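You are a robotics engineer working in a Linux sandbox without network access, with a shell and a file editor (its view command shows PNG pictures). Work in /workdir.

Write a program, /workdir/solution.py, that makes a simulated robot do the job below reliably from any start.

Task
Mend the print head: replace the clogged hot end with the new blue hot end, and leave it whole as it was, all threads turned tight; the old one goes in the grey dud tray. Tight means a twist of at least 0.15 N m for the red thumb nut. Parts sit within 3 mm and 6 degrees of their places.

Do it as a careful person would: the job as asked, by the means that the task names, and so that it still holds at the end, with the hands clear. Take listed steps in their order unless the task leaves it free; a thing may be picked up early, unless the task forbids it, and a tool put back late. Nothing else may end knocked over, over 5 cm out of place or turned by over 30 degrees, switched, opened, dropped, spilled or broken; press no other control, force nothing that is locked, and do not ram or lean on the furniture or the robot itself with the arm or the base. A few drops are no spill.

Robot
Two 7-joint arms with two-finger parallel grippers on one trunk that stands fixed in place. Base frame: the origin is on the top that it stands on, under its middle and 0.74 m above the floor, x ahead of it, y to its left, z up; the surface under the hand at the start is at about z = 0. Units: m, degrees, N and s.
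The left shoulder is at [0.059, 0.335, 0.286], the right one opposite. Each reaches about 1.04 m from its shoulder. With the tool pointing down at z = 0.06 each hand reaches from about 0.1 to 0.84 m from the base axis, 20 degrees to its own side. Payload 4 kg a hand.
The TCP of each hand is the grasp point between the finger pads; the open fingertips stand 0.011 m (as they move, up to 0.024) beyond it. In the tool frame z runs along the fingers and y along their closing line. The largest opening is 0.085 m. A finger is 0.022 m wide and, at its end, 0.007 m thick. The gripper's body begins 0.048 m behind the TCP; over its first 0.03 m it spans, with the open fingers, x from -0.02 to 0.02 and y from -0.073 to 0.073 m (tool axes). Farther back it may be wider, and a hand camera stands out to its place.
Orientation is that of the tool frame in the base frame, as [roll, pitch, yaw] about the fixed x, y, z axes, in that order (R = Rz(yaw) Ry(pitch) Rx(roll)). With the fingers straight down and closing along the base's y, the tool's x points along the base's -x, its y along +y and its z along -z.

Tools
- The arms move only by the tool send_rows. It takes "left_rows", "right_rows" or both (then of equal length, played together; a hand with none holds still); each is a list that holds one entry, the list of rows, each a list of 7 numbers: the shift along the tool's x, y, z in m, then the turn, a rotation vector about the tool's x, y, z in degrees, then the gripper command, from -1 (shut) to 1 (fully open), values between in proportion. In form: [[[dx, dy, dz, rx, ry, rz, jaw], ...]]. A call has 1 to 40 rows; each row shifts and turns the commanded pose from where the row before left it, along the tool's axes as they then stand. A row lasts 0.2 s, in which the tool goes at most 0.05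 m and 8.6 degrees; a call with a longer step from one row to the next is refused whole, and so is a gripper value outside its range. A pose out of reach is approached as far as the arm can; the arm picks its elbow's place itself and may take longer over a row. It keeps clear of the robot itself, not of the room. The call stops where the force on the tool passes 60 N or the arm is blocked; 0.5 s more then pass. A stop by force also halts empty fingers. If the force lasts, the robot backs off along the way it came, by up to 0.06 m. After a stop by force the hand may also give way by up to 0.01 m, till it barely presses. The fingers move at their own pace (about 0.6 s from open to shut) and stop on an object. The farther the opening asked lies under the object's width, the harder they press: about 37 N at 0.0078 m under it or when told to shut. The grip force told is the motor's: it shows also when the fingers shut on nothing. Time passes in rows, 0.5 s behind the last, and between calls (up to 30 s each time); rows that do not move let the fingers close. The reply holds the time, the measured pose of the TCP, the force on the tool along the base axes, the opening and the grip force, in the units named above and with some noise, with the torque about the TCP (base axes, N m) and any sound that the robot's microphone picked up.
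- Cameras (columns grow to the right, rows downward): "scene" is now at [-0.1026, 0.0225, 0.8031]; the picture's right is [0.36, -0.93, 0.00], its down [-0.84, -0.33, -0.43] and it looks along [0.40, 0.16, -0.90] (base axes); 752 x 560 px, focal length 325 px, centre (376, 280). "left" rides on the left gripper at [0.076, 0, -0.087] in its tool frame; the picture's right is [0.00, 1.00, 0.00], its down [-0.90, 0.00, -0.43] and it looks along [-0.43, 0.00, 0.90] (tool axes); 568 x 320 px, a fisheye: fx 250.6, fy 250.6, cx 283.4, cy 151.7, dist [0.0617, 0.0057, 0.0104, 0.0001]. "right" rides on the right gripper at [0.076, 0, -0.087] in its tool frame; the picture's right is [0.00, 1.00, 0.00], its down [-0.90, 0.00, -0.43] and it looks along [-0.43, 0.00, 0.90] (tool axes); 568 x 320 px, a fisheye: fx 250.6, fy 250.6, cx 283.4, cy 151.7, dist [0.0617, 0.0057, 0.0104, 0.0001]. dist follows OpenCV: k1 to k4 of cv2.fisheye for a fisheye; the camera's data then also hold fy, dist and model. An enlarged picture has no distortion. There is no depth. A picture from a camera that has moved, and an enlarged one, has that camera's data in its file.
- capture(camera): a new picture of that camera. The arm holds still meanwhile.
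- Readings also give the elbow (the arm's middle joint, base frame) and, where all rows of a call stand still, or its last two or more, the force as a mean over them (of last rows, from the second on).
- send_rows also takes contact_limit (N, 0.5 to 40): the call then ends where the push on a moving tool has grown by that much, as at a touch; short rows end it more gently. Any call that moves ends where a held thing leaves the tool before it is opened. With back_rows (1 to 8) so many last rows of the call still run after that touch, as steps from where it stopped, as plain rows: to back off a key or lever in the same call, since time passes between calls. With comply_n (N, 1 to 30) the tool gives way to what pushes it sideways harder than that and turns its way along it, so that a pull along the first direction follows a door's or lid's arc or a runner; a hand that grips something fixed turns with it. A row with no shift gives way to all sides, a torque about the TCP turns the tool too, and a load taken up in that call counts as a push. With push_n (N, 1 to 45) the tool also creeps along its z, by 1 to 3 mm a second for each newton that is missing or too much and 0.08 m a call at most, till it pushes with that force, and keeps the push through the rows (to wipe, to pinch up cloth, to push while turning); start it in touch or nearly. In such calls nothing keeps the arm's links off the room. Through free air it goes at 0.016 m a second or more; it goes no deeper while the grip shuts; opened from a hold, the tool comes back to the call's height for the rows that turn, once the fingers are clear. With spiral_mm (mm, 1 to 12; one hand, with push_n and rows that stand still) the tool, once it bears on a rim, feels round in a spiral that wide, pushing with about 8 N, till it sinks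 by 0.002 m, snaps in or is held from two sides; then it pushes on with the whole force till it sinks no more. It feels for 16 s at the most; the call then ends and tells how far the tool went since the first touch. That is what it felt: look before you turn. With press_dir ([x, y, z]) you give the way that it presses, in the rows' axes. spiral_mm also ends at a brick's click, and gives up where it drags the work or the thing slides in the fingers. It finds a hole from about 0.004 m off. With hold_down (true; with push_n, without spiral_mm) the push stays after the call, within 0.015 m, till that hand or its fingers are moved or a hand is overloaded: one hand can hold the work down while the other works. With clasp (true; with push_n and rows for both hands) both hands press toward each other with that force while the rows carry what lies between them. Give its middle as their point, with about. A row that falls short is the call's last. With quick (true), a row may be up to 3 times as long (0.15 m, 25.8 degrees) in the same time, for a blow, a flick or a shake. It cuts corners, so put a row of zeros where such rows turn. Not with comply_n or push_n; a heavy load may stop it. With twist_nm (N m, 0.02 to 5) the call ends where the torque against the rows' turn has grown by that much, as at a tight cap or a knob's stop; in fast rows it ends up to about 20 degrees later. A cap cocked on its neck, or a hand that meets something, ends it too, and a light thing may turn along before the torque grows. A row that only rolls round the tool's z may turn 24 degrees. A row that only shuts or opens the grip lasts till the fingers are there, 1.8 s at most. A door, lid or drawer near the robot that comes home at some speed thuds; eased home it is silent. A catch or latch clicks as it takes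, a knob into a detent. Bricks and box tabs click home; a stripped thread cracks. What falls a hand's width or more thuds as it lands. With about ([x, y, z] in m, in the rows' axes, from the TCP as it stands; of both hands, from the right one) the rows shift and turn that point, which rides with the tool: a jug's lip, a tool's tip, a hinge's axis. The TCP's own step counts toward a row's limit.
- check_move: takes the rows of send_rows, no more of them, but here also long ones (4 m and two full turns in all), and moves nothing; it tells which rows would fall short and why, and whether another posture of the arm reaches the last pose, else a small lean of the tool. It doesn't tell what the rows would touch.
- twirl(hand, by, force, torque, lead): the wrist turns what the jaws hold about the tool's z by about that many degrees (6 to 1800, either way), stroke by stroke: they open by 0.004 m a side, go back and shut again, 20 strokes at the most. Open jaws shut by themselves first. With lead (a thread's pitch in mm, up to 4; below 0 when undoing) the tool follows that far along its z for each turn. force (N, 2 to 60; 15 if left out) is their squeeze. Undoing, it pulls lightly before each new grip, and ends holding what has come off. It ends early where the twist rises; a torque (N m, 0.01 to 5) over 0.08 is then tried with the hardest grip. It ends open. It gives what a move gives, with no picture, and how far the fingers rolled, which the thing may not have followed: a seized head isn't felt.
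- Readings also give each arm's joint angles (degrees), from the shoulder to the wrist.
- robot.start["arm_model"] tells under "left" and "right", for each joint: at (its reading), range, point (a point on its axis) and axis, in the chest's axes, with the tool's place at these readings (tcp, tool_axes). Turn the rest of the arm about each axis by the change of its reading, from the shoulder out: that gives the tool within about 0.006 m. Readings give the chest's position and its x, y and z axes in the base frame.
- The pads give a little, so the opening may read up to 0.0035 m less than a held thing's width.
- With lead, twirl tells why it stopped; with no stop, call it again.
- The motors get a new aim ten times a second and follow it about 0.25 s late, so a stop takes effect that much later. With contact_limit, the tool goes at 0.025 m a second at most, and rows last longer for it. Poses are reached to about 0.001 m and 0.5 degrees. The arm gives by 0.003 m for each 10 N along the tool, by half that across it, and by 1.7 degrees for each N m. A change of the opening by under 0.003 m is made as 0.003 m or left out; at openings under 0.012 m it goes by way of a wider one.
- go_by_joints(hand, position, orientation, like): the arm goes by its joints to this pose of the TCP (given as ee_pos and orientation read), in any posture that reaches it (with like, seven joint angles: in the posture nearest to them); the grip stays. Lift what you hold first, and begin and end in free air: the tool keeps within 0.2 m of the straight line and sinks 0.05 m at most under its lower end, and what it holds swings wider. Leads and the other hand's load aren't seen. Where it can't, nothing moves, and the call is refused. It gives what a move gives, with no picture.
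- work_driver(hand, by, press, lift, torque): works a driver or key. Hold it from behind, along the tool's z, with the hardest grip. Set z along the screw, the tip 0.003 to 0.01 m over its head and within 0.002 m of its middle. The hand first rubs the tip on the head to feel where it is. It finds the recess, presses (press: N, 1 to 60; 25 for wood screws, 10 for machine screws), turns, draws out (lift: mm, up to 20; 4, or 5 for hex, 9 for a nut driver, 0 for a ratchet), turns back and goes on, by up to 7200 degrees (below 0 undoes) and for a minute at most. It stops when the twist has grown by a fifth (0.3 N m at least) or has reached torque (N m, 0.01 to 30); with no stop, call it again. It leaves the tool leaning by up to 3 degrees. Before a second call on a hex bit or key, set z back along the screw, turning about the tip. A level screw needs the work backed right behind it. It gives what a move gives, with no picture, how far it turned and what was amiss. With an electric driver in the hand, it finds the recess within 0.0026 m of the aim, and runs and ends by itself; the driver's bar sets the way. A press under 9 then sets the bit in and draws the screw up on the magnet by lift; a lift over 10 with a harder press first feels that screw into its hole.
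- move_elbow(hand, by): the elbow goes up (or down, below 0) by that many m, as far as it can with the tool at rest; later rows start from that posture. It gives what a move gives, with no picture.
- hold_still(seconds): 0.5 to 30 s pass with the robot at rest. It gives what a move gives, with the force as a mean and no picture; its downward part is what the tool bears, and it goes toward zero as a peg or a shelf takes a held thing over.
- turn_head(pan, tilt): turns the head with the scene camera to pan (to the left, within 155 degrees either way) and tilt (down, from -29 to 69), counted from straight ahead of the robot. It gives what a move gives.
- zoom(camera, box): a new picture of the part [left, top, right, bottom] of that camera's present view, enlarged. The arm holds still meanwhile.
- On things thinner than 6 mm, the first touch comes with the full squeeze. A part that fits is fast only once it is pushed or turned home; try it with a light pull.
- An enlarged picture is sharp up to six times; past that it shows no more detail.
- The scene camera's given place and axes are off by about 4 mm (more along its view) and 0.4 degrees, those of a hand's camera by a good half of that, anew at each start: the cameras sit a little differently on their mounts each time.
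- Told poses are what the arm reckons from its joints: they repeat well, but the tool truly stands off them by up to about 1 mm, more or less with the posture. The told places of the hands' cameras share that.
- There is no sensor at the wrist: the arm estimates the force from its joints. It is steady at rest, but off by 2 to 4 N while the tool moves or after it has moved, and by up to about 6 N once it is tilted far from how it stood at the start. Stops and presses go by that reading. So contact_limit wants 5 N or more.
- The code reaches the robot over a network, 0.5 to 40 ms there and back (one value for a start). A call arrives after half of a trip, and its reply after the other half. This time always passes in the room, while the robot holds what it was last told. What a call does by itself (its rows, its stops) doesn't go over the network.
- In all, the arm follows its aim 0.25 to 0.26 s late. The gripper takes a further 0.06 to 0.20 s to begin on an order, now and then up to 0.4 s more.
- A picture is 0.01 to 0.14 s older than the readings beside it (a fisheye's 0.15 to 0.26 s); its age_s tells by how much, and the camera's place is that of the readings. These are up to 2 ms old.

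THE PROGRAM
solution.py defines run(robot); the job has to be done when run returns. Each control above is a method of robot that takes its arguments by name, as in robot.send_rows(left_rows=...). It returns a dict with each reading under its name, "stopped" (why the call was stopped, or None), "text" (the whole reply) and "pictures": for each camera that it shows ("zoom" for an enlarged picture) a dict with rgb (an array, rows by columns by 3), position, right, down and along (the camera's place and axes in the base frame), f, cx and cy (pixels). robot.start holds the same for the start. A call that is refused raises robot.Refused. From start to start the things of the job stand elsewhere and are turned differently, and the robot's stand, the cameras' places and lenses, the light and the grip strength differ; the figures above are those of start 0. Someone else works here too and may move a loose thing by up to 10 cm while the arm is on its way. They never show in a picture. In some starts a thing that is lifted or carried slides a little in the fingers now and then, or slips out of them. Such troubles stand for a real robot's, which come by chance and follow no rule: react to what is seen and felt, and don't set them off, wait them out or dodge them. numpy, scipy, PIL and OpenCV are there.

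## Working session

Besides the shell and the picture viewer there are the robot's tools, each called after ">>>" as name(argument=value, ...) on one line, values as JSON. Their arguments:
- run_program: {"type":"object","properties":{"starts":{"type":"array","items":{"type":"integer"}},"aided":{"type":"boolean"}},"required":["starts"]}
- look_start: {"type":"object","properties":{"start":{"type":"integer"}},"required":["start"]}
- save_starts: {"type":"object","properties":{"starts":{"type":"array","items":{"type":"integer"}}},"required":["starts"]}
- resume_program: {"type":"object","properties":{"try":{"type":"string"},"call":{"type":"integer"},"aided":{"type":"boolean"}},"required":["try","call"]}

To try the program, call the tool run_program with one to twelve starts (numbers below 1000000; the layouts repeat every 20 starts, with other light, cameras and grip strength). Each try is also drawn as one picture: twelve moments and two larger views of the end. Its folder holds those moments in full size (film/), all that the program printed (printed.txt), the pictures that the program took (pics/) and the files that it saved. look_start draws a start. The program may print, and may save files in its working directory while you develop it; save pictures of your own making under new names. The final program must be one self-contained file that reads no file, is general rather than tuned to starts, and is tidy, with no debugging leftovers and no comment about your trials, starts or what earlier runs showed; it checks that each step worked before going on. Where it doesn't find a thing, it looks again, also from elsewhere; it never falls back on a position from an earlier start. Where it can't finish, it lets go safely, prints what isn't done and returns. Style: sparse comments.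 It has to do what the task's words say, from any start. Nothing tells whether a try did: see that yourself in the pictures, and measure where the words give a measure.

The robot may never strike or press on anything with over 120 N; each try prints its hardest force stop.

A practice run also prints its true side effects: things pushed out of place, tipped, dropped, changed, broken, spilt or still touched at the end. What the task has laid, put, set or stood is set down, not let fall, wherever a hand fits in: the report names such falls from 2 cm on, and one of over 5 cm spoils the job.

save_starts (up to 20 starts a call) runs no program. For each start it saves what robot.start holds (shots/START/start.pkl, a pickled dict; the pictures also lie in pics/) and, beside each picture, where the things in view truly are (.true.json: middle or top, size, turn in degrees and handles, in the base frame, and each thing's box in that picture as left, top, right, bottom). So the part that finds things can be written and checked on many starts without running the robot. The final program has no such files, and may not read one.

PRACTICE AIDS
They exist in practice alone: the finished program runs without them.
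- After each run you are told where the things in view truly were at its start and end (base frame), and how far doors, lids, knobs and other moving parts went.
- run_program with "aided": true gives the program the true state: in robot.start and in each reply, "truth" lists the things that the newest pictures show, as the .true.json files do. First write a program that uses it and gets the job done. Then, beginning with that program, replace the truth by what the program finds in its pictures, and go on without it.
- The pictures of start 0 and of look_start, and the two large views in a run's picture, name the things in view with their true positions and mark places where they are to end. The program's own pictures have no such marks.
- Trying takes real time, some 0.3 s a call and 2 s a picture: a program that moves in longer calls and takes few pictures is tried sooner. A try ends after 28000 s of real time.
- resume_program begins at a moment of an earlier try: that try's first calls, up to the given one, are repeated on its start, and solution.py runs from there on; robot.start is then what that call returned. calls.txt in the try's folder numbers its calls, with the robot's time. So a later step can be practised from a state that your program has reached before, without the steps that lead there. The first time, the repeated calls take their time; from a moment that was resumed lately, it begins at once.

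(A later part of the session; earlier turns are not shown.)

```bash
cd /workdir; ls; wc -l src/*.py
```

```text
dev
dump.py
pics
runs
shots
solution.py
src
src_c3
src_c5a
start0
v
  195 src/a_model.py
  271 src/b_vision.py
  258 src/c_hand.py
  595 src/d_job.py
 1319 total
```

```bash
cd /workdir; cat src/a_model.py
```

```text
"""Replace the clogged hot end of a print head. Lengths are in mm, angles in degrees."""
import contextlib
import functools
import itertools
from collections import namedtuple

import cv2
import numpy as np
from scipy.ndimage import maximum_filter1d
from scipy.optimize import least_squares
from scipy.spatial import ConvexHull
from scipy.spatial.transform import Rotation

X, Y, Z = np.eye(3)
inv = np.linalg.inv


class Trouble(Exception):
    """A step went wrong and can be tried again."""


class Unfinished(Exception):
    """A step could not be done."""


def frame(p=(0, 0, 0), yaw=0.0, pitch=0.0, roll=0.0):
    pose = np.eye(4)
    pose[:3, :3] = Rotation.from_euler('ZYX', [yaw, pitch, roll], degrees=True).as_matrix()
    pose[:len(p), 3] = p
    return pose


def apply(pose, points):
    return np.asarray(points, float) @ pose[:3, :3].T + pose[:3, 3]


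def heading(v):
    return np.degrees(np.arctan2(v[1], v[0]))


def wrap(angle):
    return (angle + 180) % 360 - 180


def between(a, b):
    return np.degrees(np.arccos(np.clip(a @ b, -1, 1)))


def turn_of(pose):
    return Rotation.from_matrix(pose[:3, :3]).as_rotvec(degrees=True)


def norm(v):
    return np.linalg.norm(v, axis=-1)


# A shape is a list of convex solids; a solid's tone is the look by which it shows in a picture.
Solid = namedtuple('Solid', 'points tone')


def box(x, y, z, tone=None):
    return Solid(np.array(list(itertools.product(x, y, z)), float), tone)


def drum(radius, span, tone=None, at=(0, 0), axis='z', sides=24):
    a = np.linspace(0, 2 * np.pi, sides, endpoint=False)
    ring = np.column_stack([radius * np.cos(a), radius * np.sin(a)]) + at
    points = np.vstack([np.column_stack([ring, np.full(sides, h)]) for h in span])
    return Solid(points if axis == 'z' else points[:, [2, 0, 1]], tone)


def rounded(solid, radius):
    ball = np.array([d / norm(d) for d in itertools.product(np.arange(-1, 2), repeat=3) if any(d)])
    points = (solid.points[:, None] + radius * ball).reshape(-1, 3)
    return Solid(points[ConvexHull(points).vertices], solid.tone)


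def join(*solids):
    return Solid(np.vstack([s.points for s in solids]), solids[0].tone)


def placed(pose, shape):
    return [Solid(apply(pose, s.points), s.tone) for s in shape]


def skin(shape, step):
    """Points all over the surface of a shape."""
    found = []
    for solid in shape:
        if np.ptp(solid.points, axis=0).min() > 0:
            for corners in solid.points[ConvexHull(solid.points).simplices]:
                n = int(norm(corners - corners[[1, 2, 0]]).max() / step) + 1
                i, j = np.triu_indices(n + 1)
                found.append(np.column_stack([i, j - i, n - j]) / n @ corners)
    points = np.vstack(found)
    return points[np.unique(np.round(points * 3 / step), axis=0, return_index=True)[1]]


# The head's frame lies on the table between the studs, with x toward the motor.
MAT_TOP, MAT_FAR, TRAY_FLOOR, STUD_Y, NUT_TOP, THREAD_PITCH, THREAD_LENGTH = 10, 160, 14, 40, 74, 0.8, 5
THREAD_ANGLE = THREAD_LENGTH / THREAD_PITCH * 360
SIDES = (1, -1)


def mirrored(*solids):
    return [Solid(s.points * [1, side, 1], s.tone) for side in SIDES for s in solids]


def leaflet(foot):
    return [box((foot + 0.36 * z, 420), (-330, 330), (0, z + 3)) for z in range(0, 270, 4)]


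MAT = box((-120, MAT_FAR), (-290, 290), (0, MAT_TOP))
CARRIAGE = [box((-42, 74), (-52, 52), (10, 26)), box((-52, -43), (-35, 35), (10, 31)),
            box((75, 84), (-35, 35), (10, 31)), box((-31, 32), (-15, 15), (26, 30)),
            box((-17, 12), (-15, 15), (26, 38)), box((31, 75), (-22, 22), (26, 66)),
            *mirrored(box((-24, 56), (53, 62), (10, 31)), drum(11, (26, 39), at=(60, 38)),
                      drum(6, (26, 54), at=(0, STUD_Y)), drum(2.5, (54, 66), at=(0, STUD_Y)))]
STANDOFF = [drum(5.77, (54,), 'bright', sides=6)]
STUD = [join(drum(2.5, (61, 65), 'plain'), drum(1.5, (66,))), join(drum(4, (57,)), drum(2.5, (61,)))]
TRAY = [rounded(box((-40, 40), (-50, 50), (15, 31), 'grey'), 5)]
TRAY_WALLS = [box((-45, 45), (-55, 55), (10, TRAY_FLOOR)), box((41, 46), (-56, 56), (10, 36)),
              box((-46, -41), (-56, 56), (10, 36)), *mirrored(box((-46, 46), (51, 56), (10, 36)))]
NUT_HOLE = [drum(2.8, (5,), 'hole')]

# A grip site: where the pads meet the part, their closing line (None: any across its axis) and its width there.
Site = namedtuple('Site', 'point across width')
# area: that of the first solid's tone, from above; room: free radius wanted on the mat;
# entry: how far above its seat the part first meets its guides; attitudes: guesses at how it may lie.
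Kind = namedtuple('Kind', 'shape axis area room entry sites attitudes')


def attitudes(step, pitches, rolls):
    return [frame((), *angles) for angles in itertools.product(range(0, 360, step), pitches, rolls)]


def hot_end(tone, nozzle):
    shape = [rounded(box((-28, -20), (-9, 9), (-9, 9), tone), 2), drum(11, (-13, 13), 'fins', axis='x'),
             nozzle, drum(8, (13, 28), axis='x', sides=12)]
    sites = [Site(x * X + Z, None, 22) for x in (-20, -26, -8, 4)] + [Site(-4 * X, X, 66)]
    return Kind(shape, X, 400, 52, 8, sites, attitudes(15, range(-80, 81, 20), (0, 45)))


NUT = Kind([drum(12, (-5, 5), 'red', sides=32), drum(6, (-12, -5), 'red'), drum(2.8, (-12,), 'hole')] + NUT_HOLE,
           Z, 520, 38, 4, [Site(z * Z, None, 23) for z in (-2, 0, 3)] + [Site(-3.5 * Z, Z, 17)],
           attitudes(360, (0, 180), (0,)) + attitudes(20, range(18, 180, 18), (0,)))
SHROUD = Kind([box((-16, 16), (-50, 50), (-3, 0), 'orange'), box((-15, 15), (-15, 15), (0, 10), 'fan'),
               *mirrored(join(box((-16,), (17, 25), (-16, 0), 'orange'), box((-38,), (14, 19), (-16, -9))),
                         box((-16, 15), (14, 17), (-16, -3), 'orange'))],
              Z, 2700, 68, 12,
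              [Site(5 * Z, X, 30), Site(5 * Z, Y, 30)] + [Site(34 * side * Y - Z, X, 32) for side in SIDES]
              + [Site(np.array([-18, 0, -8]), Y, 49)] + [Site(34 * side * Y - 1.5 * Z, Z, 3) for side in SIDES],
              attitudes(24, range(-75, 76, 25), range(0, 360, 24)))
NEW_END = hot_end('blue', drum(4, (-37, -30), axis='x', sides=8))
OLD_END = hot_end('burnt', join(*(drum(r, (x,), 'burnt', axis='x', sides=12) for x, r in ((-30, 7), (-34, 6), (-39, 2.5)))))


class Part:
    def __init__(self, name, kind, seat):
        self.name, self.kind, self.seat = name, kind, frame(seat)
        self.skin = skin(kind.shape, 3)
        self.pose = self.last_seen = None
        self.bad_grips = []

    def solids(self):
        return [] if self.pose is None else placed(self.pose, self.kind.shape)

    def points(self):
        return self.skin[:0] if self.pose is None else apply(self.pose, self.skin)

    def tilt(self, pose):
        return abs(between(pose[:3, :3] @ self.kind.axis, Z) - between(self.kind.axis, Z))


def fingertip(width):
    """How far the fingertips stand beyond the TCP."""
    return np.sqrt(57 ** 2 - (width / 2 - 7) ** 2) - 33.6


def fingers(width):
    tip, half = fingertip(width), width / 2
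    return mirrored(box((-11, 11), (half, half + 7), (tip - 37, tip)),
                    join(box((-8, 8), (half + 5, half + 13), (tip - 6, tip - 30)),
                         box((-8, 8), (half + 5, half + 19), (tip - 42,))),
                    box((-19, 19), (half, half + 35), (tip - 70, tip - 42)))


PALM = [box((-20, 20), (-73, 73), (-105, -48)), box((-56, 99), (-18, 18), (-123, -85)),
        box((35, 82), (-54, 54), (-180, -135)), drum(48, (-340, -100), sides=8)]


@functools.lru_cache(None)
def gripper(width):
    shape = fingers(width)
    return np.vstack([skin(shape[::3], 4), skin(shape[1::3], 6), skin(shape[2::3], 10), skin(PALM, 20)])
```

```bash
cd /workdir; cat src/d_job.py
```

```text
PITCHES = (0, -15, 15, -30, 30, -45, 45, 55)
NUDGES = [(0, 0), (1.2, 0), (-1.2, 0), (0, 1.2), (0, -1.2), (1.3, 1.3), (-1.3, -1.3), (1.3, -1.3), (-1.3, 1.3)]
SIDESTEPS = [(0, 0, 0), (8, 15, 0), (8, -15, 0), (-10, 0, 10), (20, 0, 10)]
TIGHT, TRIES = 0.28, 20


class Bench:
    """What is known about the things on the table, and the looking that keeps it up to date."""

    def __init__(self, robot):
        self.hand = Hand(robot, 'right')
        self.correction, self.gains = np.eye(4), np.ones(3)
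        self.mat = self.head = self.tray = None
        self.leaflet_foot, self.clutter = MAT_FAR + 20, []
        self.nuts = [Part(f'{name} nut', NUT, (0, side * STUD_Y, NUT_TOP - 5))
                     for name, side in (('left', 1), ('right', -1))]
        self.shroud = Part('fan shroud', SHROUD, (0, 0, 57))
        self.old = Part('clogged hot end', OLD_END, (0, 0, 41))
        self.new = Part('new hot end', NEW_END, (0, 0, 41))
        self.parts = self.nuts + [self.shroud, self.old, self.new]
        self.held = self.in_hand = None
        self.setbacks = 0

    def height(self, z):
        return self.mat[2, 3] + z

    def fixtures(self):
        return placed(self.head, CARRIAGE) + ([] if self.tray is None else placed(self.tray, TRAY_WALLS))

    def tray_holds(self, points):
        return self.tray is not None and (abs(apply(inv(self.tray), points)) < [47, 57, 42]).all()

    def others(self, part=None):
        return [solid for other in self.parts if other is not part for solid in other.solids()]

    def terrain(self, without=None):
        solids = placed(self.mat, [MAT] + leaflet(self.leaflet_foot)) + self.fixtures() + self.clutter
        return Terrain(self.height(0), solids, np.vstack([p.points() for p in self.parts if p is not without]))

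    def travel(self, goal, opening=None):
        """Goes to the goal, or as near above it as is free, just clear of everything on the way."""
        hand, terrain = self.hand, self.terrain()
        if not hand.loaded:
            hand.raise_elbow()
        body = [gripper(round(width)) for width in (hand.width, opening or hand.width)]
        body = np.vstack(body + ([apply(self.in_hand, self.held.skin)] if self.held else []))
        corners = hand.route(goal)
        counts = [int(max(norm(leg[:2]) / 15, norm(leg[3:]) / 7) + 0.9) for leg in np.diff(corners, axis=0)]
        counts[1] = max(counts[1], 1)
        path = np.vstack([np.linspace(a, b, n, endpoint=False) for a, b, n in zip(corners, corners[1:], counts)] + [goal])
        for k, aim in enumerate(path):
            wrist = (apply(tool(aim), WRIST * Z) - SHOULDER)[:2]
            if 0 < k < len(path) - 1:
                aim[:2] += wrist * max(NEAREST / norm(wrist) - 1, 0)
            points = apply(tool(aim), body)
            aim[2] += max(13 - terrain.clearance(points, 8), self.height(42) - points[:, 2].min(), 0)
        path[:, 2] = np.maximum(path[:, 2], np.minimum(maximum_filter1d(path[:, 2], 3), path[:, 2] + 40))
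        if path[0, 2] > hand.aim[2] + 3:
            hand.move(path[:1], 8 if self.held else 20)
        hand.opening = opening or hand.opening
        hand.move(path[1:], 25 if self.held else 40)
        return path[-1]

    def view(self, point, radius):
        view = View(self.hand.zoom(point, radius), self.correction, self.gains, point)
        view.hidden = view.mask(placed(self.hand.pose, fingers(self.hand.width)), 1)
        return view

    def look_from(self, point, yaw, offset, radius):
        sidestep = SIDESTEPS[self.setbacks % len(SIDESTEPS)]
        self.travel(vantage(point, yaw, *np.add(offset, sidestep)), 85)
        return self.view(point, radius)

    def feel_top(self, nut):
        """The height of a nut's top, by touch."""
        top = apply(self.head @ nut.seat, 5 * Z)
        aim = aim_at(top + fingertip(12) * Z, -90)
        self.travel(raised(aim, 8), 12)
        if not self.hand.touch(raised(aim, -5), 2):
            raise Trouble(f'the {nut.name} was not felt')
        return self.hand.aim[2] - fingertip(12)

    def spot_head(self):
        for x, y in ((310, -20), (330, 150), (360, -170), (420, 0)):
            self.hand.move([aim_at(np.array([x, y, 370]), 0)])
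            point = np.array([x + 20, y, 70])
            picture = self.hand.zoom(point, 300)
            self.gains = colour_gains(picture['rgb'])
            view = View(picture, self.correction, self.gains, point)
            spots = [view.on_plane(middle, 70) for middle, area, _ in view.blobs(view.tone('red') > 0.5, 70)
                     if 250 < area < 1000]
            for left, right in itertools.permutations(spots, 2):
                head = frame((left + right)[:2] / 2, heading(left - right) - 90)
                plate = placed(head @ self.shroud.seat, SHROUD.shape[:1])
                if left[1] > right[1] and abs(norm(left - right) - 2 * STUD_Y) < 8 and view.share('orange', plate) > 0.15:
                    return head
        raise Trouble('the print head is not in sight')

    def adopt_head(self, head):
        self.mat = self.head = head
        for part in self.nuts + [self.shroud, self.old]:
            part.pose = head @ part.seat

    def calibrate(self, views):
        """Finds the head's place and the camera's true seat on the hand from the nuts' holes."""
        marks = []
        for view, nut in itertools.product(views, self.nuts):
            pose = fit([view], NUT.shape, nut.pose, SHIFT, (10,) + COARSE)
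            hole = fit([view], NUT_HOLE, pose, SHIFT, (2,) + FINE)
            if view.overlap(placed(pose, NUT.shape)) > 0.4 and view.contrast(placed(hole, NUT_HOLE)) > 0.8:
                marks.append((view, view.project(apply(hole, 5 * Z)), apply(nut.seat, 5 * Z)))

        def misses(x):
            self.correction = frame(x[:3], *x[3:6])
            self.adopt_head(frame([x[6], x[7], self.height(0)], x[8]))
            found = [x[:3] / 2.5, x[3:6] / 0.3]
            for view, pixel, top in marks:
                view.pose = view.told @ self.correction
                found.append((view.on_plane(pixel, self.height(NUT_TOP)) - apply(self.head, top))[:2] / 0.15)
            return np.concatenate(found)

        start = np.array([0] * 6 + [*self.head[:2, 3], heading(self.head[:3, 0])])
        if len(marks) < 5 or abs(misses(least_squares(misses, start).x)[6:]).max() > 4:
            raise Trouble('the views of the nuts do not agree')

    def find_head(self):
        self.correction = np.eye(4)
        self.adopt_head(self.spot_head())
        top = apply(self.head, NUT_TOP * Z)
        views = [self.look_from(top, yaw, (30, 0, 165), 72) for yaw in (0, -180, -90)]
        self.calibrate(views)
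        table = self.feel_top(self.nuts[1]) - NUT_TOP
        if abs(table) > 8:
            raise Trouble('the nut is not at the expected height')
        self.adopt_head(frame((0, 0, table)) @ self.head)
        self.calibrate(views + [self.look_from(self.nuts[1].pose[:3, 3], -90, (76, 0, 125), 25)])

    def find_posts(self, nuts, shape, back, first_yaw=0):
        """Corrects the loose carriage's place by the standoffs or studs of these nuts."""
        posts, seen = [apply(self.head, nut.seat[:3, 3] * [1, 1, 0]) for nut in nuts], []
        for post in posts:
            for yaw in (first_yaw, -180, -90, 0):
                view = self.look_from(post + 58 * Z, yaw, (back, 0, 150), 20)
                pose = fit([view], shape, frame(post, heading(self.head[:3, 0])), SHIFT, (3, 2) + FINE)
                if view.contrast(placed(pose, shape)) > 0.5 and norm(pose[:3, 3] - post) < 4:
                    seen.append(pose[:3, 3])
                    break
            else:
                raise Trouble('a stud of the carriage is not in sight')
        if len(seen) == 1:
            self.head = frame(seen[0] - posts[0]) @ self.head
        elif abs(norm(seen[0] - seen[1]) - 2 * STUD_Y) < 1.2:
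            self.head = frame((seen[0] + seen[1]) / 2, heading(seen[0] - seen[1]) - 90)
        else:
            raise Trouble('the studs are not where they belong')

    def survey(self, x=20, y=0):
        """Looks at the mat from high up; notes the tray and whatever else lies there."""
        view = self.look_from(apply(self.mat, [x, y, MAT_TOP]), 0, (70, 0, 440), 430)
        inner = Solid(MAT.points * [0.95, 0.97, 0] + MAT_TOP * Z, None)
        unknown = view.mask(placed(self.mat, [inner])) > (view.mask(placed(self.head, CARRIAGE), 4) | view.hidden)
        for _, area, outline in view.blobs(unknown & (view.tone('grey') > 0.5), self.height(28), 3):
            if area > 5000:
                middle, (a, b), angle = cv2.minAreaRect(outline[:, :2].astype(np.float32))
                guess = frame([*middle, self.height(0)], angle + 90 * (a > b))
                self.tray = fit([view], TRAY, guess, FLAT, (8, 5, 3))
        unknown = unknown > view.mask(self.fixtures() + self.others(), 6)
        self.clutter = [Solid(outline + 10 * Z, None) for _, area, outline
                        in view.blobs(unknown & (view.tone('green') < 0.5), self.height(24)) if area > 100]
        return view

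    def clues(self, part):
        """Places where the part may lie, the likeliest first."""
        if part.last_seen is not None:
            yield part.last_seen
        for x, y in ((20, 0), (20, 170), (60, -170), (-40, 60)):
            view, kind = self.survey(x, y), part.kind
            mask = (view.tone(kind.shape[0].tone) > 0.5) > (view.mask(self.others(part), 3) | view.hidden)
            blobs = view.blobs(mask, self.height(25), 8)
            points = [(abs(np.log(area / kind.area)), view.on_plane(middle, self.height(25))) for middle, area, _ in blobs]
            points = [(odd, p) for odd, p in points if odd < 1.5 and apply(inv(self.mat), p)[0] < MAT_FAR + 40
                      and NEAREST - 60 < norm((p - SHOULDER)[:2]) < 800 and p[0] > 120]
            yield from (p for _, p in sorted(points, key=lambda item: item[0])[:4])

    def hide_above(self, views, part, z):
        solids = [Solid(np.maximum(s.points, [-np.inf, -np.inf, z]), None)
                  for s in self.fixtures() + self.others(part) if s.points[:, 2].max() > z]
        for view in views:
            view.hidden = view.hidden | view.mask(solids, 1)

    def inspect(self, part, point, expected):
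        """The part's pose from pairs of close views, or None if it is not near this point."""
        kind, views = part.kind, []
        twins = [s.points.mean(axis=0) for s in self.others(part) if s.tone == kind.shape[0].tone]
        for yaw in (0, -90, -180):
            pair = [self.look_from(point, yaw, (40, aside, 170), 78) for aside in (55, -55)]
            seeds = [s for s in sightings(pair, kind) if all(norm(s - twin) > 14 for twin in twins)]
            if not seeds and (yaw or expected is None):
                return None
            seed = min(seeds, key=lambda s: norm(s - point), default=point)
            self.hide_above(pair, part, seed[2])
            views += pair
            pose, score = recognise(views, kind, [expected]) if expected is not None else (None, 0)
            if score < 0.83 and seeds:
                guesses = list(guesses_at(pair, kind, seed))
                pose, score = recognise(views, kind, guesses + ([] if pose is None else [pose]))
            if score > 0.8 - 0.03 * len(views) and norm((pose[:3, 3] - point)[:2]) < 60:
                return self.rested(part, views, pose, score)
            if not seeds:
                return None
            point = seed
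        return None

    def rested(self, part, views, pose, score):
        """The pose made level, and set on the mat or in its seat, where the views allow it."""
        shape = part.kind.shape
        if part.tilt(pose) < 25:
            level = fit(views, shape, frame(pose[:3, 3], heading(pose[:3, 0])), LEVEL, (2,) + FINE)
            rest = (TRAY_FLOOR if self.tray_holds(pose[:3, 3]) else MAT_TOP) - part.skin[:, 2].min()
            if norm((self.head @ part.seat - pose)[:2, 3]) < 5:
                rest = part.seat[2, 3]
            drop = self.height(rest) - level[2, 3]
            for guess in (fit(views, shape, frame(drop * Z) @ level, FLAT, FINE), level):
                if agreement(views, shape, guess) > score - 0.35 * (1 - score):
                    return guess
        return pose

    def locate(self, part):
        expected, part.pose = part.pose, None
        if expected is not None:
            part.last_seen = expected[:3, 3]
            self.clutter.append(Solid(apply(expected, part.skin), None))
        for point in self.clues(part):
            part.pose = self.inspect(part, point, expected)
            if part.pose is not None:
                self.clutter = [s for s in self.clutter
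                                if min(norm((s.points.mean(axis=0) - p)[:2]) for p in (point, part.pose[:3, 3])) > 30]
                self.leaflet_foot = max(self.leaflet_foot, apply(inv(self.mat), part.points())[:, 0].max() + 3)
                return
            expected = None
        raise Trouble(f'the {part.name} is not in sight')


class Job(Bench):
    def __init__(self, robot):
        super().__init__(robot)
        self.robot, self.idle_hand = robot, Hand(robot, 'left')
        self.grip = None
        self.undone, self.tight = set(), set()

    def feasible(self, part, options):
        """The first of the options whose grip has room for the fingers and is in reach."""
        around, bare = self.terrain(), self.terrain(without=part)
        refusals = 0
        for grip, *rest in options:
            pose = tool(grip.aim)
            if (is_easy(grip.aim) and around.clearance(apply(pose, gripper(grip.opening)), 2) > 0.8
                    and bare.clearance(apply(pose, gripper(grip.width)), 1) > 0.8):
                if grip.exact or self.hand.can_reach(grip.aim):
                    return grip, *rest
                refusals += 1
                if refusals > 150:
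                    break
        return None

    def exact_grip(self, part):
        grips = [(g,) for g in sorted(possible_grips(part, (0,)), key=lambda g: g.cost) if g.exact and g.cost < 35]
        found = self.feasible(part, grips) if part.tilt(part.pose) < 0.1 else None
        return found and found[0]

    def levelling_grip(self, part):
        """A grip, and the pitch for setting down, that leave the part as nearly upright as can be."""
        axis, upright = part.pose[:3, :3] @ part.kind.axis, between(part.kind.axis, Z)
        ups = np.array([facing(0, pitch)[2, :3] for pitch in PITCHES])
        options = []
        for grip in possible_grips(part, PITCHES):
            costs = np.maximum(abs(between(ups, axis @ grip.axes) - upright) - 8, 0) + 0.15 * np.abs(PITCHES)
            options.append((grip.cost + costs.min(), grip, PITCHES[costs.argmin()]))
        found = self.feasible(part, (option[1:] for option in sorted(options, key=lambda option: option[0])))
        if not found:
            raise Trouble(f'there is no room to grip the {part.name}')
        return found

    def pick(self, part, grip):
        hand = self.hand
        try:
            hand.settle(self.travel(grip.aim, grip.opening), 0.5)
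            if hand.touch(grip.aim, 4):
                raise Trouble(f'the fingers met something on the way to the {part.name}')
            hand.settle(grip.aim)
            hand.grip(0)
            if not -4.5 < hand.width - grip.width < (4.5 if grip.exact else 9):
                raise Trouble(f'the fingers missed the {part.name}')
        except Trouble:
            part.bad_grips.append(grip.aim)
            hand.grip(grip.opening)
            raise
        self.take_hold(part, grip, part.pose)

    def take_hold(self, part, grip, pose):
        self.held, self.grip, self.in_hand = part, grip, inv(self.hand.pose) @ pose
        self.hand.loaded, part.pose = True, None

    def look_at_held(self):
        """Corrects the held part's place between the pads; tells how far off it was."""
        kind = self.held.kind
        view = self.view((self.hand.pose @ self.in_hand)[:3, 3], 25 + kind.room / 2)
        before, shape = self.hand.pose @ self.in_hand, kind.shape
        free = SHIFT if kind is NUT else LEVEL if kind is SHROUD else FLAT
        pose = fit([view], shape, before, free, (3, 1.5) + FINE)
        if view.contrast(placed(pose, shape)) < 0.4:
            return np.inf
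        self.in_hand = inv(self.hand.pose) @ pose
        return norm(apply(pose, self.held.skin) - apply(before, self.held.skin)).mean()

    def release(self):
        self.held.pose, self.hand.loaded = self.hand.pose @ self.in_hand, False
        self.held = None
        self.hand.grip(self.grip.opening)

    def yaw_for(self, direction):
        """The hand's yaw that points the held part's x axis this way."""
        return direction - heading((DOWN @ self.in_hand)[:3, 0])

    def aim_down(self, spot, level, yaw, pitch):
        """The aim at which the held part, or the gripper if that comes first, stands on a level spot."""
        pose = facing(yaw, pitch)
        points = apply(pose @ self.in_hand, self.held.skin)
        lowest = min(points[:, 2].min(), apply(pose, gripper(self.grip.opening))[:, 2].min())
        middle = (points.min(axis=0) + points.max(axis=0)) / 2
        return aim_at(np.array([*(spot[:2] - middle[:2]), level - lowest]), yaw, pitch)

    def lower(self, aim):
        self.hand.touch(raised(aim, -6), 2.5)
        if self.hand.aim[2] > aim[2] + 12:
            self.note_obstacle()
            raise Trouble(f'something is in the way of the {self.held.name}')
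        self.release()

    def note_obstacle(self):
        spot = (self.hand.pose @ self.in_hand)[:3, 3]
        self.clutter.append(drum(50, (0, spot[2] + 15), at=spot[:2]))
        return spot

    def park(self, wanted_pitch, spare_room=0):
        hand, terrain, level, room = self.hand, self.terrain(), self.height(MAT_TOP), self.held.kind.room
        spots = terrain.free_spots(level, 0.6 * room, room + spare_room, hand.aim)
        for pitch, spot, turn in itertools.product((wanted_pitch, wanted_pitch * 0.8, 0), spots, (0, 90, -90, 180)):
            aim = self.aim_down(spot, level, hand.aim[3] + turn, pitch)
            points = apply(tool(aim), gripper(self.grip.opening))
            if (is_easy(aim) and abs(aim[3] - easy_yaw(aim)) < 160 and terrain.clearance(points, 6) > -1
                    and hand.can_reach(aim)):
                self.travel(aim)
                return self.lower(aim)
        raise Trouble('there is no free spot on the mat')

    def set_aside(self, part):
        """Puts a part on the mat; one that needs righting gets room for a leaning grip."""
        grip, pitch = self.levelling_grip(part)
        tilted = part.tilt(part.pose) > 30
        self.pick(part, grip)
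        if tilted:
            part.bad_grips.append(grip.aim)
        self.park(pitch, 45 * tilted)

    def recover(self):
        """Gets the hand empty and the arm at ease."""
        if self.held and self.hand.loaded:
            self.park(self.grip.aim[4])
        elif self.held:
            self.held.last_seen, self.held = self.note_obstacle() - 25 * Z, None
        if self.hand.strained:
            self.hand.go_home()

    def insert(self, part, seat, yaw):
        hand, entry = self.hand, part.kind.entry

        def aim_for(nudge):
            turn = self.yaw_for(heading(seat[:3, 0])) if yaw is None else yaw
            return aim_at(apply(seat, [*nudge, 0]) - apply(facing(turn), self.in_hand[:3, 3]), turn)

        if self.look_at_held() > 4:
            raise Trouble(f'the {part.name} does not sit well in the fingers')
        hover = self.travel(aim_for((0, 0)))[2]
        if self.look_at_held() > 1.3:
            raise Trouble(f'the {part.name} has slid in the fingers')
        aim = aim_for((0, 0))
        hand.settle(raised(aim, hover - aim[2]))
        if hand.touch(raised(aim, entry + 3), 4):
            raise Trouble(f'the {part.name} met something on its way in')
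        for aim in map(aim_for, NUDGES):
            if hand.aim[2] < aim[2] + entry + 2:
                hand.move([raised(hand.aim, aim[2] + entry + 3 - hand.aim[2])], 4)
            hand.settle(raised(aim, entry + 3))
            if hand.touch(raised(aim, -4), 1.5) and hand.aim[2] < aim[2] + 0.45 * entry:
                return
        raise Trouble(f'the {part.name} does not go in')

    def is_aside(self, part):
        footprint = part.points() * [1, 1, 0] + self.height(MAT_TOP) * Z
        return self.terrain(without=part).clearance(footprint, 4) > -1

    def is_seated(self, part):
        error = inv(self.head @ part.seat) @ part.pose
        return norm(error[:3, 3]) < 2.2 and norm(turn_of(error)) < 4.5

    def is_on_stud(self, nut):
        error = (inv(self.head @ nut.seat) @ nut.pose)[:3, 3]
        return norm(error[:2]) < 4 and -2 < error[2] < THREAD_LENGTH + 2 and nut.tilt(nut.pose) < 15

    def is_loose(self, nut):
        return nut in self.undone and self.turns_on(nut) > 0.8 * THREAD_ANGLE

    def is_in_tray(self, part):
        return self.tray_holds(part.points())

    def round_nut(self, nut):
        """Puts the open fingers round a nut on its stud, their tips just above the fan."""
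        point = np.array([*nut.pose[:2, 3], self.height(69.3) + fingertip(23)])
        if norm(self.hand.aim[:3] - point) > 8:
            aim = aim_at(point, easy_yaw(point))
            self.hand.settle(self.travel(aim, 32), 0.5)
            if self.hand.touch(aim, 4):
                raise Trouble(f'the fingers met something on the way to the {nut.name}')
        self.hand.settle(np.array([*point, self.hand.aim[3], 0, 0]), 0.6)

    def spin(self, nut, angle):
        """Runs a nut along the free part of its thread, in long strokes of the wrist."""
        hand, strokes = self.hand, int(abs(angle) / 320) + 1
        self.round_nut(nut)
        for _ in range(strokes):
            hand.roll(hand.wrist - angle / strokes / 2)
            self.round_nut(nut)
            hand.grip(20 if angle > 0 else 17)
            if hand.width < 20.5:
                raise Trouble(f'the {nut.name} is not between the fingers')
            hand.roll(angle / strokes, THREAD_PITCH)
            hand.grip(32)
        hand.roll(hand.wrist)

    def turns_on(self, nut):
        """The angle by which a nut on its stud is short of its seat."""
        return (nut.pose[2, 3] - (self.head @ nut.seat)[2, 3]) / THREAD_PITCH * 360

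    def unscrew(self, nut):
        self.spin(nut, min(max(self.turns_on(nut), 0) - THREAD_ANGLE + 20, -90))
        for _ in range(2):
            self.round_nut(nut)
            report = self.hand.twirl(-540)
            self.undone.add(nut)
            if 'come off' in report:
                self.hand.grip(0)
                aim = self.hand.aim
                pose = frame([*aim[:2], aim[2] - fingertip(23) + 4])
                self.take_hold(nut, Grip(aim, None, 23, 39, 0, False), pose)
                return self.park(0)
        raise Trouble(f'the {nut.name} does not come off')

    def tighten(self, nut):
        self.undone.discard(nut)
        if self.turns_on(nut) > 600:
            self.spin(nut, self.turns_on(nut) - 300)
        stops = 0
        for _ in range(8):
            self.round_nut(nut)
            stops = stops + 1 if 'rose to the torque' in self.hand.twirl(720, torque=TIGHT) else 0
            if stops == 2:
                break
        else:
            raise Trouble(f'the {nut.name} does not turn tight')
        nut.pose[2, 3] = self.feel_top(nut) - 5
        if self.turns_on(nut) > 360:
            self.unscrew(nut)
            raise Trouble(f'the {nut.name} went tight before it was down')
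        self.tight.add(nut)

    def take_off(self, part):
        if part.kind is NUT and self.is_on_stud(part) and not self.is_loose(part):
            self.unscrew(part)
        else:
            self.set_aside(part)

    def discard(self, part):
        self.survey()
        if self.tray is None:
            raise Trouble('the dud tray is not in sight')
        grip = self.exact_grip(part)
        if not grip:
            return self.set_aside(part)
        self.pick(part, grip)
        yaws = [self.yaw_for(heading(self.tray[:3, 1]) + turn) for turn in (0, 180)]
        aim = min((self.aim_down(self.tray[:3, 3], self.height(TRAY_FLOOR), yaw, 0) for yaw in yaws),
                  key=lambda aim: abs(aim[3] - self.hand.aim[3]))
        self.travel(aim)
        view = self.view(apply(self.tray, 30 * Z), 70)
        view.hidden |= view.mask(placed(self.hand.pose @ self.in_hand, part.kind.shape), 4)
        if view.share('grey', placed(self.tray, TRAY)) < 0.8:
            raise Trouble('the dud tray has been moved')
        self.lower(aim)

    def install(self, part):
        grip = self.exact_grip(part)
        if not grip or not self.is_aside(part):
            return self.set_aside(part)
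        self.find_posts(self.nuts, STANDOFF, 0)
        self.pick(part, grip)
        self.insert(part, self.head @ part.seat, None)
        self.release()

    def screw_on(self, nut):
        if not self.is_on_stud(nut):
            grip = self.exact_grip(nut)
            if not grip or not self.is_aside(nut):
                return self.set_aside(nut)
            yaw = easy_yaw(self.head[:3, 3])
            self.find_posts([nut], STUD, 70, yaw)
            self.pick(nut, grip)
            seat = frame(THREAD_LENGTH * Z) @ self.head @ nut.seat
            self.insert(nut, seat, yaw)
            self.hand.roll(150, THREAD_PITCH)
            self.release()
            self.hand.grip(32)
            nut.pose = frame(-150 / 360 * THREAD_PITCH * Z) @ seat
        self.tighten(nut)

    def persist(self, step):
        """Repeats a step until it reports success."""
        self.setbacks = 0
        for _ in range(TRIES):
            try:
                self.recover()
                if step():
                    return
            except (Trouble, self.robot.Refused) as trouble:
                print(f'Trying again: {trouble}')
                self.setbacks += 1
        raise Unfinished

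    def free_stud(self, nut):
        """A nut that was lost on the way may lie under the shroud, and has to wait till that is off."""
        if nut in self.undone and self.setbacks > 2 and (nut.pose is None or nut.pose[2, 3] < self.height(50)):
            return True
        return self.achieve(nut, self.is_aside, self.take_off)

    def achieve(self, part, done, act):
        self.locate(part)
        if done(part):
            return True
        act(part)
        return False

    def prepare(self):
        if self.idle_hand.aim[1] < 430:
            self.idle_hand.move([np.array([340, 500, 380, self.idle_hand.aim[3], 0, 0])], within=8)
        self.hand.go_home()
        self.find_head()
        self.survey()
        return True

    def steps(self):
        yield 'find the print head', self.prepare
        for nut in self.nuts:
            yield f'take off the {nut.name}', functools.partial(self.free_stud, nut)
        plan = [('set the {} aside', part, self.is_aside, self.take_off) for part in [self.shroud] + self.nuts]
        plan += [('put the {} in the dud tray', self.old, self.is_in_tray, self.discard)]
        plan += [('fit the {}', part, self.is_seated, self.install) for part in (self.new, self.shroud)]
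        plan += [('screw the {} tight', nut, self.tight.__contains__, self.screw_on) for nut in self.nuts]
        plan += [('leave the {} in the dud tray', self.old, self.is_in_tray, self.discard)]
        for words, part, done, act in plan:
            yield words.format(part.name), functools.partial(self.achieve, part, done, act)

    def withdraw(self):
        """Sets down whatever is held, where it is if nowhere else, and lifts the hand clear."""
        with contextlib.suppress(Trouble, self.robot.Refused):
            self.recover()
        with contextlib.suppress(Trouble, self.robot.Refused):
            if self.hand.loaded:
                self.hand.touch(raised(self.hand.aim, -self.hand.aim[2]), 2.5)
                self.release()
        with contextlib.suppress(Trouble, self.robot.Refused):
            if self.head is not None:
                self.travel(aim_at(apply(self.mat, [0, -40, 260]), -90), 85)


def run(robot):
    job = Job(robot)
    steps = list(job.steps())
    with contextlib.suppress(Unfinished):
        while steps:
            job.persist(steps[0][1])
            steps.pop(0)
    job.withdraw()
    print('Not done: ' + '; '.join(words for words, _ in steps) if steps else 'The print head is mended.')
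```

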